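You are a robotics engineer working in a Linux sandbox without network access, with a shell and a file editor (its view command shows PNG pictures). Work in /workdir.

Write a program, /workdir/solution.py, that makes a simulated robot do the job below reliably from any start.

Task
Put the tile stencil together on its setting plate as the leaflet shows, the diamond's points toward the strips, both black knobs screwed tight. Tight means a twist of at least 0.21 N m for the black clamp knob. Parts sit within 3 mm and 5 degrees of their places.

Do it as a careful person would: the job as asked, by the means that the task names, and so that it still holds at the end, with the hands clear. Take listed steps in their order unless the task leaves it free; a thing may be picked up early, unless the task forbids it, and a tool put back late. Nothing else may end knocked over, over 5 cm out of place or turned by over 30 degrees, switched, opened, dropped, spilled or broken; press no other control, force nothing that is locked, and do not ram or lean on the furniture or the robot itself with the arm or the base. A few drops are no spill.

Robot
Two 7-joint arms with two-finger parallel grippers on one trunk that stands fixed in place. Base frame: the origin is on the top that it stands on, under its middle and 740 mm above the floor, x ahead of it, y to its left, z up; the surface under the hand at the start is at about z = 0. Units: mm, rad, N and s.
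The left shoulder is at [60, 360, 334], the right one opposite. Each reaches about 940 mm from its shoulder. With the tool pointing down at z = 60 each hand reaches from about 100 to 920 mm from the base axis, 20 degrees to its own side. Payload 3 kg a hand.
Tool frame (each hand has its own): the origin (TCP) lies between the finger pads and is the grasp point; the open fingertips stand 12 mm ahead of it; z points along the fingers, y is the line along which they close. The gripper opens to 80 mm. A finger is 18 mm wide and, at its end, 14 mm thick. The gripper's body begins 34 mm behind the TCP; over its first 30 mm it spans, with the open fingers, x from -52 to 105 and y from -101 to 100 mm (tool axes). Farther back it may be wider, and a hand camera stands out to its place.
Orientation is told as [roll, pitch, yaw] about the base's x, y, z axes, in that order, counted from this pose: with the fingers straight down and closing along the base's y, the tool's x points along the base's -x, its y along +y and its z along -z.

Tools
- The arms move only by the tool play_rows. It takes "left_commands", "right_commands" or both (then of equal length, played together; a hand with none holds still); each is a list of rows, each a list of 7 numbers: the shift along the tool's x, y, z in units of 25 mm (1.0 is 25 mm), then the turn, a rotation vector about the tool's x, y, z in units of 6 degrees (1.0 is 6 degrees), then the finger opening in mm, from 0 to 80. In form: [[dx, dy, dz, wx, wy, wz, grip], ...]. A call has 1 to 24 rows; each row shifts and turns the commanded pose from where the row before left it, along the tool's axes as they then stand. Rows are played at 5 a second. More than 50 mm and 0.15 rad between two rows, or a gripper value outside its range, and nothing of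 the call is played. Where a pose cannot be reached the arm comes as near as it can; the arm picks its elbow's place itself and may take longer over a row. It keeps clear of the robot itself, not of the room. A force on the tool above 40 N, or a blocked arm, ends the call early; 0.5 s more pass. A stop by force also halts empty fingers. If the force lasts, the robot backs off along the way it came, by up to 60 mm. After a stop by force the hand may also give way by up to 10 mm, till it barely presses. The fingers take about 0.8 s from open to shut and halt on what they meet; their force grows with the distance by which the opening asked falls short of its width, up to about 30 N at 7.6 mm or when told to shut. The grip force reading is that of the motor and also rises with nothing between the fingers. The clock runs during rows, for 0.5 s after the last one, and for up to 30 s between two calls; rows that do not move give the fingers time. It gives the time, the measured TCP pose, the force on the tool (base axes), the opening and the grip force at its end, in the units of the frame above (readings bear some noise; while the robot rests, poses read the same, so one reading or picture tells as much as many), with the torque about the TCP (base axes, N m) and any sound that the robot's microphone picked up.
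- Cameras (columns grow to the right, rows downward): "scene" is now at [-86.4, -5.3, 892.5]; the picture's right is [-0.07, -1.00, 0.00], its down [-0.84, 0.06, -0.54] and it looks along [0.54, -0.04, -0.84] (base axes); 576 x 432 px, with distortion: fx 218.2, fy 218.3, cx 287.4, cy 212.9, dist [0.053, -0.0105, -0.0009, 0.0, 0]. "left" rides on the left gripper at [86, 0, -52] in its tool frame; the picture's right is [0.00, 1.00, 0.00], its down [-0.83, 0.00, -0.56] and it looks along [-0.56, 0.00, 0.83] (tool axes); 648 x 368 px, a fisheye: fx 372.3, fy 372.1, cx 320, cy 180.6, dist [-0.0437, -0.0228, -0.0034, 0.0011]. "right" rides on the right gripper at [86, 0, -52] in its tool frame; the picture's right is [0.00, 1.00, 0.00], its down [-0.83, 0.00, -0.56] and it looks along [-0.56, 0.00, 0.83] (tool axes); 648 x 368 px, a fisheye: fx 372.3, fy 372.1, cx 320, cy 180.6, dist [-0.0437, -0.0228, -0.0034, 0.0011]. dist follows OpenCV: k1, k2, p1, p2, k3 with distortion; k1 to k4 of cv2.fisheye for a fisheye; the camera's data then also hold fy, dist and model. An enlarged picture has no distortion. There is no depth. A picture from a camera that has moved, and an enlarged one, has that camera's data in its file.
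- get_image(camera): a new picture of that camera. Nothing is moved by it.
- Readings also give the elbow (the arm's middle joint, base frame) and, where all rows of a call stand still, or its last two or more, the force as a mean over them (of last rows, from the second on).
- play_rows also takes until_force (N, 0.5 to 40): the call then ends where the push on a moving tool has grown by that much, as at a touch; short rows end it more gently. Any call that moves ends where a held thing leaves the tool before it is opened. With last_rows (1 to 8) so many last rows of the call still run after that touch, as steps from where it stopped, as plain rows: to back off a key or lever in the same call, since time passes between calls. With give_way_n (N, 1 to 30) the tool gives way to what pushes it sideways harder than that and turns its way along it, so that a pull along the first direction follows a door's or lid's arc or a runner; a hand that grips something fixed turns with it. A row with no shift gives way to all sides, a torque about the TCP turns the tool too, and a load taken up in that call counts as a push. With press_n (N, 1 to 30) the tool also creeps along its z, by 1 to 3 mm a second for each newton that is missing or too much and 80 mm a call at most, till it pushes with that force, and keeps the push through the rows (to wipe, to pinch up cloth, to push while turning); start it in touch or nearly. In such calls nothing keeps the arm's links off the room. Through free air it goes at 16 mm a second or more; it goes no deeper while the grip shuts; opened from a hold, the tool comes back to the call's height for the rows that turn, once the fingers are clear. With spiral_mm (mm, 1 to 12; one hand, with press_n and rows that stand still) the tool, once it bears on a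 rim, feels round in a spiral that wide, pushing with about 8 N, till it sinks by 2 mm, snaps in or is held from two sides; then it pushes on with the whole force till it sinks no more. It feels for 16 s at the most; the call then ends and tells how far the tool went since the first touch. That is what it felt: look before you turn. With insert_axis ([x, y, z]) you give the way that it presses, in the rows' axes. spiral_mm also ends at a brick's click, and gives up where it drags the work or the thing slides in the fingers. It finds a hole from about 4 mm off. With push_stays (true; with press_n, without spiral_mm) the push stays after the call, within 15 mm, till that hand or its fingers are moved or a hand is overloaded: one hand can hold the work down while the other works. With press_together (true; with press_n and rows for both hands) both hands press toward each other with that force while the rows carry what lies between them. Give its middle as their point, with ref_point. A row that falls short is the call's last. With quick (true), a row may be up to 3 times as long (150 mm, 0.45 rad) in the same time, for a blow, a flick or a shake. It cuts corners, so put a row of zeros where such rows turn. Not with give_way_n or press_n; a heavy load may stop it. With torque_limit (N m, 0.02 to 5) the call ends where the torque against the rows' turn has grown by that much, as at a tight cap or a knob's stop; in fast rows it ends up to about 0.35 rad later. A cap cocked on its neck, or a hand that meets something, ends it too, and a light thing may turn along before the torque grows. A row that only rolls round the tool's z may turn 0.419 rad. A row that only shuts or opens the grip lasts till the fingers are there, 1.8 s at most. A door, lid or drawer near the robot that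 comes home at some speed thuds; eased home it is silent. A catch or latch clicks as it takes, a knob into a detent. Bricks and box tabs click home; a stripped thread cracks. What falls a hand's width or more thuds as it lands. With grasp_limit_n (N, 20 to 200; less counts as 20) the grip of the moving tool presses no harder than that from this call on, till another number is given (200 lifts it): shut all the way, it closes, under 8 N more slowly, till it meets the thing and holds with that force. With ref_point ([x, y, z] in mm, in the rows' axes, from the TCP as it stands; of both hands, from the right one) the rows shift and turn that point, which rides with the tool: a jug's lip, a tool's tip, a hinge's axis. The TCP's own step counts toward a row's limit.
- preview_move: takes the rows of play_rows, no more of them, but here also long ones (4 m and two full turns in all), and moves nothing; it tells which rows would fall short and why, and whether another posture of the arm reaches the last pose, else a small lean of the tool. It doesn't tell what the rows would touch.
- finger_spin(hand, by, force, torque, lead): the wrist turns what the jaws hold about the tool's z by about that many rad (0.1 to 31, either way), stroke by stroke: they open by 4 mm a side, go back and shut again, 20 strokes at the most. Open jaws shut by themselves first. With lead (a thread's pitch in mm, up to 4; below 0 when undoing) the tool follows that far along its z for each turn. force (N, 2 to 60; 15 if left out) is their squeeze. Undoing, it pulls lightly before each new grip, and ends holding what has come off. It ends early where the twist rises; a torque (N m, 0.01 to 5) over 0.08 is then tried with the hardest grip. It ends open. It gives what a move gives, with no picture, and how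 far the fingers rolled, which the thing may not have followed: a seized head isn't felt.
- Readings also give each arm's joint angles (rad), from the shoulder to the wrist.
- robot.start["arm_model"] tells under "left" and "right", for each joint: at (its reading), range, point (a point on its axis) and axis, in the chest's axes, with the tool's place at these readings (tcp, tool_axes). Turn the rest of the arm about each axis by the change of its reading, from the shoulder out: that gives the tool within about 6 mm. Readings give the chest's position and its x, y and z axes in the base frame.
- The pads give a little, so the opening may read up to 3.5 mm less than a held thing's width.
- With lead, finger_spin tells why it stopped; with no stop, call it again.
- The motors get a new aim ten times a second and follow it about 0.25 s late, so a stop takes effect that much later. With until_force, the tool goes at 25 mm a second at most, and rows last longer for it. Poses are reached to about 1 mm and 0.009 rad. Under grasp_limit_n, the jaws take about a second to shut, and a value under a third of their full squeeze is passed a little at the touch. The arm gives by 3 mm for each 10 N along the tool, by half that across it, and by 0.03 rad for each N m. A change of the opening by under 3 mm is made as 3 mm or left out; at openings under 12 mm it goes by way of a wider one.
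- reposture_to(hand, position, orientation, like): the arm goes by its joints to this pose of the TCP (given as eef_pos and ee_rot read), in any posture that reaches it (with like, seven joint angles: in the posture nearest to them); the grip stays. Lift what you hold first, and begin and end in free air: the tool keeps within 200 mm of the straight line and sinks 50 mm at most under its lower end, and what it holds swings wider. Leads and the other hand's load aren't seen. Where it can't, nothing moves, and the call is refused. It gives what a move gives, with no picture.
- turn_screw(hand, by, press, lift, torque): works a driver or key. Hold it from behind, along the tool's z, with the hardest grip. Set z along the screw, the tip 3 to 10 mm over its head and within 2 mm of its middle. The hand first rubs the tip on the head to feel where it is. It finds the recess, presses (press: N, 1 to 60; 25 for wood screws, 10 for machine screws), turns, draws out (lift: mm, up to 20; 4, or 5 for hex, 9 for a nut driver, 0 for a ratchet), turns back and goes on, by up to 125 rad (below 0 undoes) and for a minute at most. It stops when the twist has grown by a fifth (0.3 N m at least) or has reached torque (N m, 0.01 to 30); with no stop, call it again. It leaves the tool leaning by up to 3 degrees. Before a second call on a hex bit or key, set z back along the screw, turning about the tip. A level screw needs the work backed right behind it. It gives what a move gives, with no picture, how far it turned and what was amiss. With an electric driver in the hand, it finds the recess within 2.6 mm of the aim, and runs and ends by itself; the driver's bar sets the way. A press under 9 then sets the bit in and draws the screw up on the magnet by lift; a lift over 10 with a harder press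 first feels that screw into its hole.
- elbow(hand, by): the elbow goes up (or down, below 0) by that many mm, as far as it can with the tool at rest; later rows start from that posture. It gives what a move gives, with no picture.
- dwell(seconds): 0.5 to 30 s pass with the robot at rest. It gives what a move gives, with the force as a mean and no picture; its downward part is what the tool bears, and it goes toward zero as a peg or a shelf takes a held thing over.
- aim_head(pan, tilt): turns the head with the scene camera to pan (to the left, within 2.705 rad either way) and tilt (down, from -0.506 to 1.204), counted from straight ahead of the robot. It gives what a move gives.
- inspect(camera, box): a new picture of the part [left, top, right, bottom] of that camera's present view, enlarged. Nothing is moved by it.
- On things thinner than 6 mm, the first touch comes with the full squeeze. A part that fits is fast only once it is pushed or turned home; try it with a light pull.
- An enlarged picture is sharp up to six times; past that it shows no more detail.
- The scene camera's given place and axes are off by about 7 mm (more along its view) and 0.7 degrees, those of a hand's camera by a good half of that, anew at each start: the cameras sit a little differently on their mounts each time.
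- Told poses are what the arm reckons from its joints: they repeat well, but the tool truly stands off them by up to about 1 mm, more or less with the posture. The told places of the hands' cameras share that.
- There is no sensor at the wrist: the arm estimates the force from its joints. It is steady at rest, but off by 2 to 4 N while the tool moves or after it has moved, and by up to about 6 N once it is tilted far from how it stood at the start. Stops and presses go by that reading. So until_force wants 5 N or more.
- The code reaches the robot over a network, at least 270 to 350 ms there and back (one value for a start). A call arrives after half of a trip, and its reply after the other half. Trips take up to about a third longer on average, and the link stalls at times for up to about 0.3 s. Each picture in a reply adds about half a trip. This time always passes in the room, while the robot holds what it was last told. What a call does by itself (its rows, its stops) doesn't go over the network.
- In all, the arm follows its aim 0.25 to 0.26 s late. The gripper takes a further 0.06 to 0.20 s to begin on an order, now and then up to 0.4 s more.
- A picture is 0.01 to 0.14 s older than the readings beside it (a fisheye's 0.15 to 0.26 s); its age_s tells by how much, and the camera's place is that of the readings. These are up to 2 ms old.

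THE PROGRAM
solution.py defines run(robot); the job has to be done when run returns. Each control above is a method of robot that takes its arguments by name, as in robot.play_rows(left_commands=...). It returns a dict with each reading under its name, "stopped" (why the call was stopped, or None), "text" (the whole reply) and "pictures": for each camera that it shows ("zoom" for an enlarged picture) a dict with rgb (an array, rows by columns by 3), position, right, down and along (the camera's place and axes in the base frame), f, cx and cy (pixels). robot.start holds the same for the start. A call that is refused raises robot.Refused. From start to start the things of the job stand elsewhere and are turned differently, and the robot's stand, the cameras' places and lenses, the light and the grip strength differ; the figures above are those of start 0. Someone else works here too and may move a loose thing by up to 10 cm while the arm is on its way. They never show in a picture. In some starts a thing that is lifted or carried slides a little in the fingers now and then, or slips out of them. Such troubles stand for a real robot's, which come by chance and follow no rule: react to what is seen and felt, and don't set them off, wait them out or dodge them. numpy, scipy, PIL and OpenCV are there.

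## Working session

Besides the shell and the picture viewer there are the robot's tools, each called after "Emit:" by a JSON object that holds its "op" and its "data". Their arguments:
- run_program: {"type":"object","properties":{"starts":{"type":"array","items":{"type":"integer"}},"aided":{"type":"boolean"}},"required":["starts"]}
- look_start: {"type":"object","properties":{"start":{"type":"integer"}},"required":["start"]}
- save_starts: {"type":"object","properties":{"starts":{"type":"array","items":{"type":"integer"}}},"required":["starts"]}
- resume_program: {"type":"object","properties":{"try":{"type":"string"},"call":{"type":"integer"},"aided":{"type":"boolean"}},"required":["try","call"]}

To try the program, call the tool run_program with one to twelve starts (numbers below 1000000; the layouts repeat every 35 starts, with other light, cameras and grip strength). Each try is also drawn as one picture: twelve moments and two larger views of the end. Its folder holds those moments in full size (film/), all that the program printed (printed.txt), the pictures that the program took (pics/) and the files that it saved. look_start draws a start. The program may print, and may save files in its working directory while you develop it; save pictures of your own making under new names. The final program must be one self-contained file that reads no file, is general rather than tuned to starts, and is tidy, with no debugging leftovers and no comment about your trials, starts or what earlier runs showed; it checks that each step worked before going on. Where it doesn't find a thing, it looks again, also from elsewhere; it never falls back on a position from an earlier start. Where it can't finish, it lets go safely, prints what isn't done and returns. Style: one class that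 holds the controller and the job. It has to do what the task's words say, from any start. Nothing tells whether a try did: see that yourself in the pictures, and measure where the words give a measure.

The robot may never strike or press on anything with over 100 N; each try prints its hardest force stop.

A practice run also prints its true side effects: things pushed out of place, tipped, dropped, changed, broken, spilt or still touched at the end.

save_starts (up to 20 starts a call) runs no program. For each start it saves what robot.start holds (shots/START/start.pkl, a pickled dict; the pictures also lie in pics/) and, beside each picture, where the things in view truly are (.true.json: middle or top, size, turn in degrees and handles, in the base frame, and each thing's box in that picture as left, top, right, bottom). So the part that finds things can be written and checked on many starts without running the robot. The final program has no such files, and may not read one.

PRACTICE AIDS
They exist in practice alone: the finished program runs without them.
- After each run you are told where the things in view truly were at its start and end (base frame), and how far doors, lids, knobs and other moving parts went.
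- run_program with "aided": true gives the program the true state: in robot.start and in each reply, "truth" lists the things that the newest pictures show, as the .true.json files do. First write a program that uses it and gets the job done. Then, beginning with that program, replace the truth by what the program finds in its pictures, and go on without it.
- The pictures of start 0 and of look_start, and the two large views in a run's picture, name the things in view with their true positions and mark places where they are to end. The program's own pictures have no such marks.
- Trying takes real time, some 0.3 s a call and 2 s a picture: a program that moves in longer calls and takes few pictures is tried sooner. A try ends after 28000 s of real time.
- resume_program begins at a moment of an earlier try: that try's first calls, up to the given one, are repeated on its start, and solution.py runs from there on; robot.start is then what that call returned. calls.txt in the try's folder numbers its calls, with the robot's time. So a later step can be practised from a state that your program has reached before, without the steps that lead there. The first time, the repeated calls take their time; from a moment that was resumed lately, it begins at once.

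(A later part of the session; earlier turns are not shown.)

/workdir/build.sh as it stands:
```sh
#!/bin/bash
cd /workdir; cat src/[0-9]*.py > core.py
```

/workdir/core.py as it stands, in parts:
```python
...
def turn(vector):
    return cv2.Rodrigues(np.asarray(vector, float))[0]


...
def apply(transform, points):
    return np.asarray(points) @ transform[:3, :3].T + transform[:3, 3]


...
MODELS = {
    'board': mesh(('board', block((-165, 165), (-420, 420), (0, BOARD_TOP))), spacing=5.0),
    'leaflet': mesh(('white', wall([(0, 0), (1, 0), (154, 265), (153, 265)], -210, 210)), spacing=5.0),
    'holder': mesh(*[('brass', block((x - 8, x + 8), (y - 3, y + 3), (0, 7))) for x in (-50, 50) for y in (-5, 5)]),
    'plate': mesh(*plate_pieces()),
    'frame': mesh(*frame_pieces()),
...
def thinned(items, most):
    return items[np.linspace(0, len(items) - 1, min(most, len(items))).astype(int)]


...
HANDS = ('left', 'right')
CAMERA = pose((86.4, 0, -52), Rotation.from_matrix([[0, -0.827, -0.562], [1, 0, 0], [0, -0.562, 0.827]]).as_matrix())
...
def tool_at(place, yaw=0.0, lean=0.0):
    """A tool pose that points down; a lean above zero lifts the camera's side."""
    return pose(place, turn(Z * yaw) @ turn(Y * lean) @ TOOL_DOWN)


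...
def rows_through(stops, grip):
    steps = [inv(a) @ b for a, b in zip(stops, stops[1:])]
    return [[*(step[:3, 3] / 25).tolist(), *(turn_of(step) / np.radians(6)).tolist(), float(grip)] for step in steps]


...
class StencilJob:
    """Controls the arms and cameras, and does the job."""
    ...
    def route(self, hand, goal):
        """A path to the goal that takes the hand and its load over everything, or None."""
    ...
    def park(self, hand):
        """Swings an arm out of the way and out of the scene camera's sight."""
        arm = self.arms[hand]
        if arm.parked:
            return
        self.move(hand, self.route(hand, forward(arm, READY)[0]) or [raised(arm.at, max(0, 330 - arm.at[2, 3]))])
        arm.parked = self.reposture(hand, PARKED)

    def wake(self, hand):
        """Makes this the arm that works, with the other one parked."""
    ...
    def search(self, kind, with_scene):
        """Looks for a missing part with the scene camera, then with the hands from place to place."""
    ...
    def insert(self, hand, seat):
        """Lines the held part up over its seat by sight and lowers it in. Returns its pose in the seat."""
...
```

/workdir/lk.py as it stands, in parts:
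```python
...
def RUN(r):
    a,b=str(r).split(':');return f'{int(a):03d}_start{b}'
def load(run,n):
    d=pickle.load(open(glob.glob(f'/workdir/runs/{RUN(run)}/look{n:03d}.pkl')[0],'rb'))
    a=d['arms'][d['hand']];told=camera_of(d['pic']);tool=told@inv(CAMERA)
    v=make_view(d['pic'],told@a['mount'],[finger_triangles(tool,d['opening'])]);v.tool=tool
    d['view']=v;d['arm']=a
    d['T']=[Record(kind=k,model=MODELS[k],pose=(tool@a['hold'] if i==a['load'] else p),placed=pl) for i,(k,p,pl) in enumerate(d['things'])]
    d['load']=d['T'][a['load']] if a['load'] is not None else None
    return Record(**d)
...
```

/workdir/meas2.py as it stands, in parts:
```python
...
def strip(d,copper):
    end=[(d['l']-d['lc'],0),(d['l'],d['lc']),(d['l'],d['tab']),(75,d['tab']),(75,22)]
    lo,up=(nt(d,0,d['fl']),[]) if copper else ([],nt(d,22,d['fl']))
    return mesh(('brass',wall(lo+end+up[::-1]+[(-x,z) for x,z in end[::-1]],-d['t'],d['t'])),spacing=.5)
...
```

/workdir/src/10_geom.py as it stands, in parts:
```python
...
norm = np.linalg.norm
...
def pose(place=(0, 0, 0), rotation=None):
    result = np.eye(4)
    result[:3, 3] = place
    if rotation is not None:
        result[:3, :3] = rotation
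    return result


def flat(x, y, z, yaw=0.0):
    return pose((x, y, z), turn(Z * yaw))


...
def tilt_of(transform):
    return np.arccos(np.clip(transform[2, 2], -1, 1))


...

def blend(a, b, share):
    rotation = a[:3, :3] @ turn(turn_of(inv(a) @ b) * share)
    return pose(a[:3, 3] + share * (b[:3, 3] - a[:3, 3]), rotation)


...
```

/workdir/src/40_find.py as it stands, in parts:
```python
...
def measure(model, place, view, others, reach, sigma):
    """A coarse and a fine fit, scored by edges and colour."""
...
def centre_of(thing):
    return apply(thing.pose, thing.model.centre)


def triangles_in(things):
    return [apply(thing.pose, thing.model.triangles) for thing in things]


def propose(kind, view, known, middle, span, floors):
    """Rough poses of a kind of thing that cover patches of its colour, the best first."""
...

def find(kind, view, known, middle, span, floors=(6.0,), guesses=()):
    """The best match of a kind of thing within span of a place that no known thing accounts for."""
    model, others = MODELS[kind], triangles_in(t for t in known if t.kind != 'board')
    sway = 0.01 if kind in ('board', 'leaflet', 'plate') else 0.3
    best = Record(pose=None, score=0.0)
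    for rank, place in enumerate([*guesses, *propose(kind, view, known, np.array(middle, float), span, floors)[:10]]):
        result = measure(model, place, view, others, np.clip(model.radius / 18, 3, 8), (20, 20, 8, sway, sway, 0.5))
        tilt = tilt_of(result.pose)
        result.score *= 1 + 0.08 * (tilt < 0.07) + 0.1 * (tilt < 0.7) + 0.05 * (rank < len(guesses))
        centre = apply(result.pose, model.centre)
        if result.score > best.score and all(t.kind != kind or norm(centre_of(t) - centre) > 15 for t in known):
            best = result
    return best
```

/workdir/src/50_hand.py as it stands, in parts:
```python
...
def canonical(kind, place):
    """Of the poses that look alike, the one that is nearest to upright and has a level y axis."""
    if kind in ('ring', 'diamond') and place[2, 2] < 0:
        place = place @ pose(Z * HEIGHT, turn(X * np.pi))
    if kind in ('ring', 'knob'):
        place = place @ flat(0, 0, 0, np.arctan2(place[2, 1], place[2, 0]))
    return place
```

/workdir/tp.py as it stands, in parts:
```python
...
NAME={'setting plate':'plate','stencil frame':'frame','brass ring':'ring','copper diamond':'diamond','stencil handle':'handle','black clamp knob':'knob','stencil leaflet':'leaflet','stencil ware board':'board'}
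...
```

View /workdir/v/rooms.png

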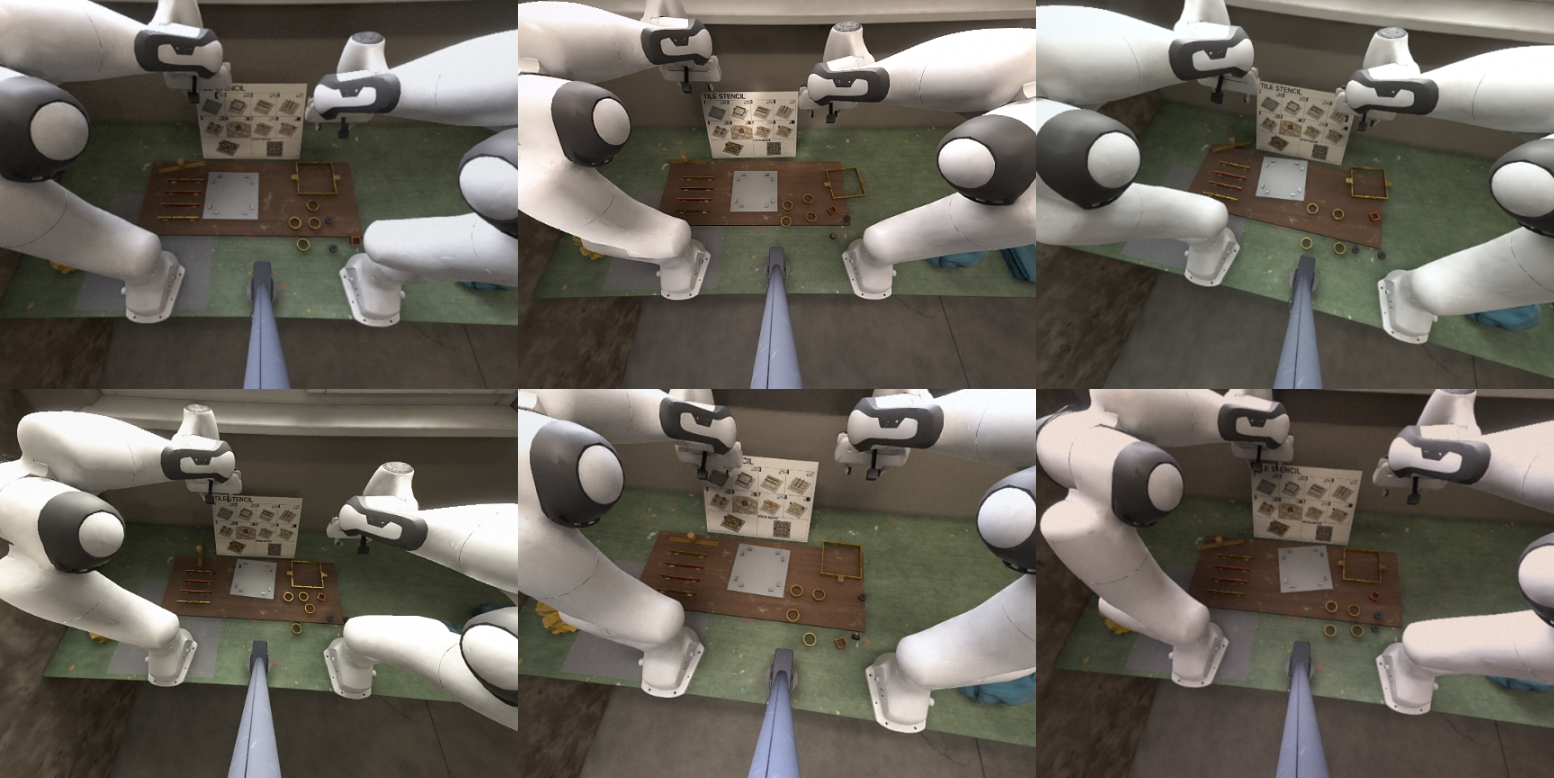

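```bash
cd /workdir && cp solution.py stub.py && cat > probe1.py <<'E'
from core import *
import re,json
def run(robot):
    j=StencilJob(robot);out=open('out.txt','w')
    def P(*a): print(*a,file=out,flush=True)
    j.park('right');j.park('left');j.wake('left')
    arm=j.arms['left'];base=np.array([60,-360.,0])
    for opening in (49,20):
      arm.grip=opening
      for ang in (15,50,85):
        u=turn(Z*np.radians(ang))@X
        for side in (0,1):
          line=[]
          for lean in (0,15,30,45,60):
            def T(r,z=25): return tool_at(base+u*r+Z*z,np.radians(ang)+np.pi*side,np.radians(lean)*(1 if side==0 else -1))
            # side 0: camera inward
            t=T(200)
            if t[:2,2]@u[:2]>0.01:
                def T(r,z=25): return tool_at(base+u*r+Z*z,np.radians(ang)+np.pi*side,-np.radians(lean)*(1 if side==0 else -1))
            path=j.route('left',T(230,100))
            if path is None: line.append('noik');continue
            stops=[arm.at,*thinned(np.array(path),18),T(230),T(200),T(170),T(140),T(110),T(80)]
            r=robot.preview_move(left_commands=rows_through(stops,opening))
            m=re.search(r'row (\d+): (.*?); short by ([\d.]+)',r['text'])
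            if not m: line.append('ok');continue
            row=int(m.group(1));rad=[230,200,170,140,110,80][row-(len(stops)-6)] if row>=len(stops)-6 else None
            line.append(f'{rad+float(m.group(3)):.0f}{"b" if "body" in m.group(2) else "?"+m.group(2)[:20]}' if rad else 'early'+m.group(2)[:20])
          P(opening,ang,'cam',np.round(apply(T(200),CAMERA[:3,3])[:2]@u[:2]-T(200)[:2,3]@u[:2]),side,line)
    P({k:v for k,v in r.items() if k!='pictures'})
    for i in range(12):
        for h in HANDS:
            j.wake(h)
            if j.state['stopped']: P(i,h,'wake',j.state['text'])
            j.park(h)
            if j.state['stopped']: P(i,h,'park',j.state['text'])
    P('done',j.state['text'])
E
cat > solution.py <<'E'
import sys
sys.path.insert(0,'/workdir')
from probe1 import run
E
```

```text
(no output)
```

Emit:
{"op": "run_program", "data": {"starts": [17]}}

```text
start 17: the program ran to its end; ended at 298 s after 130 calls; force stops 0; side effects: none; picture: runs/014_start17/film.png
truly, at the start (base frame, mm): setting plate middle [354.0, 122.0, 19.0], turned 180.0 degrees; stencil frame middle [428.0, -215.0, 31.0], turned -90.0 degrees; brass strip middle [248.0, 315.0, 23.0], turned -90.0 degrees; copper strip middle [303.0, 315.0, 23.0], turned -90.0 degrees; brass strip middle [413.0, 315.0, 23.0], turned -90.0 degrees; copper strip middle [358.0, 315.0, 23.0], turned -90.0 degrees; brass ring middle [154.0, -146.0, 11.0], turned -75.0 degrees; brass ring middle [303.0, -192.0, 23.0], turned -90.0 degrees; brass ring middle [231.0, -120.0, 23.0], turned -90.0 degrees; brass ring middle [231.0, -192.0, 23.0], turned -90.0 degrees; copper diamond middle [174.0, -333.0, 17.0], turned 94.0 degrees; stencil handle middle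 [485.0, 340.0, 37.0], turned 103.0 degrees; black clamp knob middle [143.0, -254.0, 10.0], turned -169.0 degrees; black clamp knob middle [244.0, -248.0, 22.0], turned -165.0 degrees; stencil leaflet middle [635.0, 50.0, 133.0], turned -90.0 degrees; stencil ware board middle [353.0, 50.0, 10.0], turned -90.0 degrees
truly, at the end (base frame, mm): setting plate middle [354.0, 122.0, 19.0], turned 180.0 degrees; stencil frame middle [428.0, -215.0, 31.0], turned -90.0 degrees; brass strip middle [248.0, 315.0, 23.0], turned -90.0 degrees; copper strip middle [303.0, 315.0, 23.0], turned -90.0 degrees; brass strip middle [413.0, 315.0, 23.0], turned -90.0 degrees; copper strip middle [358.0, 315.0, 23.0], turned -90.0 degrees; brass ring middle [154.0, -146.0, 11.0], turned -75.0 degrees; brass ring middle [303.0, -192.0, 23.0], turned -90.0 degrees; brass ring middle [231.0, -120.0, 23.0], turned -90.0 degrees; brass ring middle [231.0, -192.0, 23.0], turned -90.0 degrees; copper diamond middle [174.0, -333.0, 17.0], turned 94.0 degrees; stencil handle middle [485.0, 340.0, 37.0], turned 103.0 degrees; black clamp knob middle [143.0, -254.0, 10.0], turned -169.0 degrees; black clamp knob middle [244.0, -248.0, 22.0], turned -165.0 degrees
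```

```bash
cd /workdir && cut -c1-600 runs/014_start17/out.txt | head -40
```

```text
49 15 cam 2.0 0 ['211b', '190b', '163b', '135b', '108b']
49 15 cam 88.0 1 ['154b', '140b', '125b', '107b', '98b']
49 50 cam 2.0 0 ['noik', '191b', '164b', '137b', '110b']
49 50 cam 88.0 1 ['156b', '143b', '126b', '109b', '98b']
49 85 cam 2.0 0 ['213b', '191b', '164b', '280?joint 1, 2 at its en', 'noik']
49 85 cam 88.0 1 ['155b', '143b', '150?the arm would meet t', '109b', 'noik']
20 15 cam 2.0 0 ['211b', '190b', '163b', '135b', '108b']
20 15 cam 88.0 1 ['154b', '140b', '125b', '107b', '98b']
20 50 cam 2.0 0 ['noik', '191b', '164b', '137b', '110b']
20 50 cam 88.0 1 ['156b', '143b', '126b', '109b', '98b']
20 85 cam 2.0 0 ['213b', '191b', '164b', '280?joint 1, 2 at its en', 'noik']
20 85 cam 88.0 1 ['155b', '143b', '150?the arm would meet t', '109b', 'noik']
{'stopped': None, 'text': "left hand would fall short: row 24 (row 24: the arm would meet the robot's body; short by 29.0 mm and 0.0 rad; no clear posture reaches the last pose from here)", 'left hand would fall short': "row 24 (row 24: the arm would meet the robot's body; short by 29.0 mm and 0.0 rad; no clear posture reaches the last pose from here)"}
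done clock: 298.3
left_eef_pos: [-218.8, 671.9, 854.6]
left_ee_rot: [0.0, -0.538, 2.299]
left_ft_force: [-1.5, -0.1, 1.1]
left_moment: [0.12, -0.31, -0.05]
left_opening: 19.5
left_grasp_force: 0.0
left_joint angles: [-2.19, -0.195, -0.077, 0.991, -0.03, 1.808, 0.012]
left_elbow: [44.0, 372.1, 660.0]
right_eef_pos: [-219.6, -672.1, 854.9]
right_ee_rot: [-0.003, -0.539, -2.3]
right_ft_force: [1.0, 0.2, -0.3]
right_moment: [0.08, 0.23, -0.21]
right_opening: 80.1
right_grasp_force: 0.0
right_joint angles: [-2.182, -0.195, -0.082, 0.991, -0.037, 1.805, 0.016]
right_elbow: [42.9, -372.0, 659.9]
chest position: [-0.1, -0.1, 333.9]
chest axes: [[1.0, 0.0, 0.0], [0.0, 1.0, 0.0], [0.0, 0.0, 1.0]]
head pan, tilt: [0.019, 1.082]
```

```bash
cd /workdir
grep -h "set_grip .* 0.00 ->" runs/013_start*/log.txt | awk '{print $NF}' | sort -n | tr '\n' ' '; echo; grep -h finger_spin runs/013_start3/log.txt runs/013_start0/log.txt | cut -c1-520 | sed -E 's/ +/ /g' | sed -n '1p;3p;7,8p'
```

```text
0.00 0.00 0.00 2.40 2.40 2.40 2.40 2.50 2.50 2.50 2.50 2.50 2.50 2.50 2.70 2.70 2.70 2.70 2.70 2.80 2.80 2.80 2.80 2.80 3.50 3.90 3.90 3.90 3.90 4.00 4.00 25.50 25.50 26.70 26.70 26.90 27.10 27.30 27.30 27.30 30.20 30.30 42.60 42.60 42.80 42.80 42.90 43.00 43.20 43.20 43.30 43.50 43.50 43.50 
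 665.0 # 380 finger_spin None | [('fingers rolled', 20.595), ('strokes', 7)]
 788.1 # 382 finger_spin the twist at the wrist rose to the torque asked for | [('fingers rolled', 1.763), ('strokes', 3)]
 664.6 # 354 finger_spin the grip shut on nothing | [('fingers rolled', 3.665), ('strokes', 2)]
 760.8 # 396 finger_spin None | [('fingers rolled', 20.595), ('strokes', 7)]
```

```bash
cd /workdir && python3 - <<'E'
import re
p='src/40_find.py';s=open(p).read()
old=s[s.index("def find(kind"):]
new='''def leeway(kind, place):
    """How far a thing may stand off a rough pose. An upright strip is taken to be plumb."""
    if kind in ('board', 'leaflet', 'plate'):
        return 20, 20, 8, 0.01, 0.01, 0.5
    if 'strip' in kind and tilt_of(place) < 0.3:
        return covariance(place, (20, 20, 5, 0.003, 0.02, 0.5))
    return 20, 20, 8, 0.3, 0.3, 0.5


def find(kind, view, known, middle, span, floors=(6.0,), guesses=()):
    """The best match of a kind of thing within span of a place that no known thing accounts for."""
    model, others = MODELS[kind], triangles_in(t for t in known if t.kind != 'board')
    best = Record(pose=None, score=0.0, share=0.0)
    for rank, place in enumerate([*guesses, *propose(kind, view, known, np.array(middle, float), span, floors)[:10]]):
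        result = measure(model, place, view, others, np.clip(model.radius / 18, 3, 8), leeway(kind, place))
        tilt = tilt_of(result.pose)
        result.score *= 1 + 0.08 * (tilt < 0.07) + 0.1 * (tilt < 0.7) + 0.05 * (rank < len(guesses))
        centre = apply(result.pose, model.centre)
        if result.score > best.score and all(t.kind != kind or norm(centre_of(t) - centre) > 15 for t in known):
            best = result
    return best
'''
s=s.replace(old,new);open(p,'w').write(s)
p='src/10_geom.py';s=open(p).read()
s=s.replace('''def blend(a, b, share):''','''def covariance(axes, spreads):
    """Three spreads of place and three of turn along the axes of a pose, as a covariance in base axes."""
    both = np.kron(np.eye(2), axes[:3, :3])
    return both @ np.diag(np.square(spreads)) @ both.T


def blend(a, b, share):''');open(p,'w').write(s)
p='src/50_hand.py';s=open(p).read()
s=s.replace('''    if kind in ('ring', 'knob'):
        place = place @ flat(0, 0, 0, np.arctan2(place[2, 1], place[2, 0]))
''','''    if kind in ('ring', 'knob'):
        place = place @ flat(0, 0, 0, np.arctan2(place[2, 1], place[2, 0]))
    if 'strip' in kind and tilt_of(place) < 0.3:
        place = place @ pose(rotation=turn(-X * np.arcsin(place[2, 1])))
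''');open(p,'w').write(s)
E
./build.sh; cat > t6.py <<'E'
# re-run strip observations of logged looks against truth
from lk import *
from tp import NAME
import re
for run in sys.argv[1:]:
  log=open(f'runs/{RUN(run)}/log.txt').read()
  for m in re.finditer(r'observe (\w+ strip)\(([-\d.]+),([-\d.]+),([-\d.]+) y([-\d.]+) t([-\d.]+)\) view(\d+) (25|80) -> (\w+) \w+ strip(\([^)]*\))',log):
    kind=m.group(1);n=int(m.group(7));d=load(run,n)
    if not d.truth or float(m.group(6))>8: continue
    at=np.array([float(m.group(i)) for i in (2,3,4)])
    th=min((t for t in d.T if t.kind==kind),key=lambda t:norm(t.pose[:3,3]-at))
    g=canonical(kind,th.pose)
    f=find(kind,d.view,[t for t in d.T if t is not th],centre_of(th),25,(6.,30.),[g])
    tr=[t for t in d.truth if t['name']==kind]
    if not tr or f.pose is None: continue
    c=apply(f.pose,th.model.centre);t=min(tr,key=lambda t:norm(t['centre']-c))
    print(run,n,kind[0],'old',m.group(10)[-7:],f'new t{np.degrees(tilt_of(f.pose)):.1f} s{f.score:.2f} sh{f.share:.2f} err',(c-t['centre']).round(1),'true tilt',t['tilt'])
E
export OMP_NUM_THREADS=1 OPENBLAS_NUM_THREADS=1; (timeout 500 python3 t6.py 13:13 13:9 13:3 > a.txt &  timeout 500 python3 t6.py 13:0 13:24 13:17 > b.txt; wait); cat a.txt b.txt | head -60
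```

```text
13:13 23 b old 9 t0.1) new t0.4 s0.81 sh0.95 err [-0.2  0.2  1.3] true tilt 0
13:13 30 b old  t16.5) new t0.6 s0.76 sh0.97 err [-0.7  0.8  0.4] true tilt 0
13:9 17 b old 1 t0.5) new t0.2 s0.76 sh0.95 err [-0.3 -1.5  1. ] true tilt 0
13:9 22 b old 8 t0.4) new t0.0 s0.73 sh0.90 err [-0.4  0.5  0.5] true tilt 0
13:9 23 b old  t15.3) new t0.4 s0.82 sh0.96 err [-0.1 -0.8  1.4] true tilt 0
13:9 25 b old  t13.8) new t0.3 s0.80 sh0.97 err [-0.5 -1.2  0.8] true tilt 0
13:9 27 b old  t12.9) new t0.1 s0.81 sh0.96 err [-0.3 -1.   1. ] true tilt 0
13:9 29 b old  t14.2) new t0.3 s0.80 sh0.97 err [-0.5 -1.   1.2] true tilt 0
13:9 31 b old  t13.7) new t0.1 s0.80 sh0.96 err [-0.5 -1.2  0.7] true tilt 0
13:9 33 b old  t13.0) new t0.2 s0.78 sh0.96 err [-0.3 -1.1  0.8] true tilt 0
13:9 35 b old  t12.8) new t0.2 s0.81 sh0.96 err [-0.2 -1.1  1.1] true tilt 0
13:9 37 b old  t16.8) new t0.1 s0.79 sh0.96 err [-0.2 -1.1  1.2] true tilt 0
13:9 39 b old  t12.6) new t0.3 s0.78 sh0.97 err [-0.6 -1.   0.6] true tilt 0
13:9 41 b old  t15.3) new t0.5 s0.78 sh0.96 err [-0.3 -1.3  0.9] true tilt 0
13:9 43 b old  t14.6) new t0.4 s0.79 sh0.97 err [-0.5 -1.   1.1] true tilt 0
13:9 45 b old  t13.4) new t0.3 s0.78 sh0.97 err [-0.4 -1.   0.8] true tilt 0
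13:9 47 b old  t12.7) new t0.2 s0.81 sh0.97 err [-0.4 -1.2  1. ] true tilt 0
13:9 49 b old  t13.9) new t0.4 s0.82 sh0.96 err [-0.2 -1.   0.9] true tilt 0
13:9 51 b old  t13.2) new t0.2 s0.79 sh0.97 err [-0.3 -1.   0.9] true tilt 0
13:9 53 b old  t12.9) new t0.4 s0.83 sh0.97 err [-0.3 -1.2  1.1] true tilt 0
13:3 18 b old 1 t0.2) new t0.4 s0.80 sh0.92 err [-0.9  0.1  0.3] true tilt 0
13:3 23 b old 2 t0.1) new t0.2 s0.83 sh0.89 err [-0.5 -0.9  0.9] true tilt 0
13:3 26 b old 6 t0.4) new t0.2 s0.73 sh0.96 err [-0.8 -1.   1. ] true tilt 0
13:3 27 b old 8 t0.3) new t0.3 s0.82 sh0.97 err [-1.2 -0.4  0.3] true tilt 0
13:3 33 c old 7 t1.3) new t0.1 s0.84 sh0.94 err [-0.6 -0.1  1.2] true tilt 0
13:3 40 c old 0 t0.5) new t0.4 s0.83 sh0.93 err [-0.7 -0.1  0.5] true tilt 0
13:0 17 b old 9 t0.5) new t0.1 s0.81 sh0.96 err [-0.8  0.4  1.3] true tilt 0
13:0 22 b old 1 t0.4) new t0.1 s0.76 sh0.89 err [-0.8  0.4  0.1] true tilt 0
13:0 23 b old  t19.1) new t0.2 s0.82 sh0.96 err [-0.8 -0.2  0.9] true tilt 0
13:0 30 c old 9 t0.4) new t0.5 s0.92 sh0.96 err [-0.6 -0.2  1.6] true tilt 0
13:0 36 c old 9 t0.5) new t0.1 s0.83 sh0.89 err [-1.   1.1  0.9] true tilt 0
13:24 20 b old 2 t0.2) new t0.3 s0.79 sh0.98 err [-0.2 -0.3  1.8] true tilt 0
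13:24 25 b old 2 t0.1) new t0.0 s0.85 sh0.93 err [-0.1  0.3  0.6] true tilt 0
13:24 26 b old 1 t0.3) new t0.1 s0.91 sh0.95 err [ 0.3 -0.6  0.9] true tilt 0
13:24 31 c old  t15.1) new t0.5 s0.89 sh0.95 err [ 0.3 -1.5  1.4] true tilt 0
13:24 33 c old  t14.8) new t0.1 s0.90 sh0.95 err [ 0.2 -1.3  1. ] true tilt 0
13:24 45 c old 1 t0.2) new t0.1 s0.88 sh0.94 err [-0.4 -0.5  1. ] true tilt 0
13:24 46 c old 0 t0.3) new t0.3 s0.88 sh0.94 err [ 0.2 -1.4  0. ] true tilt 0
13:24 56 c old 9 t0.3) new t0.4 s0.84 sh0.95 err [-0.4  0.7  1.5] true tilt 0
13:24 57 c old 8 t0.2) new t0.1 s0.86 sh0.94 err [-0.2 -0.3  0.6] true tilt 0
13:24 69 c old 4 t6.4) new t0.6 s0.73 sh0.96 err [-1.5  3.1  3.5] true tilt 6
13:24 70 c old 5 t6.2) new t6.4 s0.79 sh0.97 err [-0.1 -1.2  1.1] true tilt 6
13:24 75 c old 1 t1.1) new t0.4 s0.76 sh0.96 err [ 0.6 -0.8  1.5] true tilt 0
13:24 76 c old  t16.1) new t0.0 s0.62 sh0.96 err [ 0.7 -0.5  1.5] true tilt 0
13:17 18 b old 2 t0.4) new t0.4 s0.75 sh0.96 err [-0.4 -1.2 -0.3] true tilt 0
13:17 23 b old 2 t0.1) new t0.4 s0.77 sh0.95 err [-0.1 -1.5  0.3] true tilt 0
13:17 28 c old 0 t0.5) new t0.3 s0.76 sh0.94 err [-0.3 -1.4 -0.1] true tilt 0
13:17 33 c old 1 t0.8) new t0.6 s0.80 sh0.95 err [-0.5 -0.9 -0.4] true tilt 0
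```

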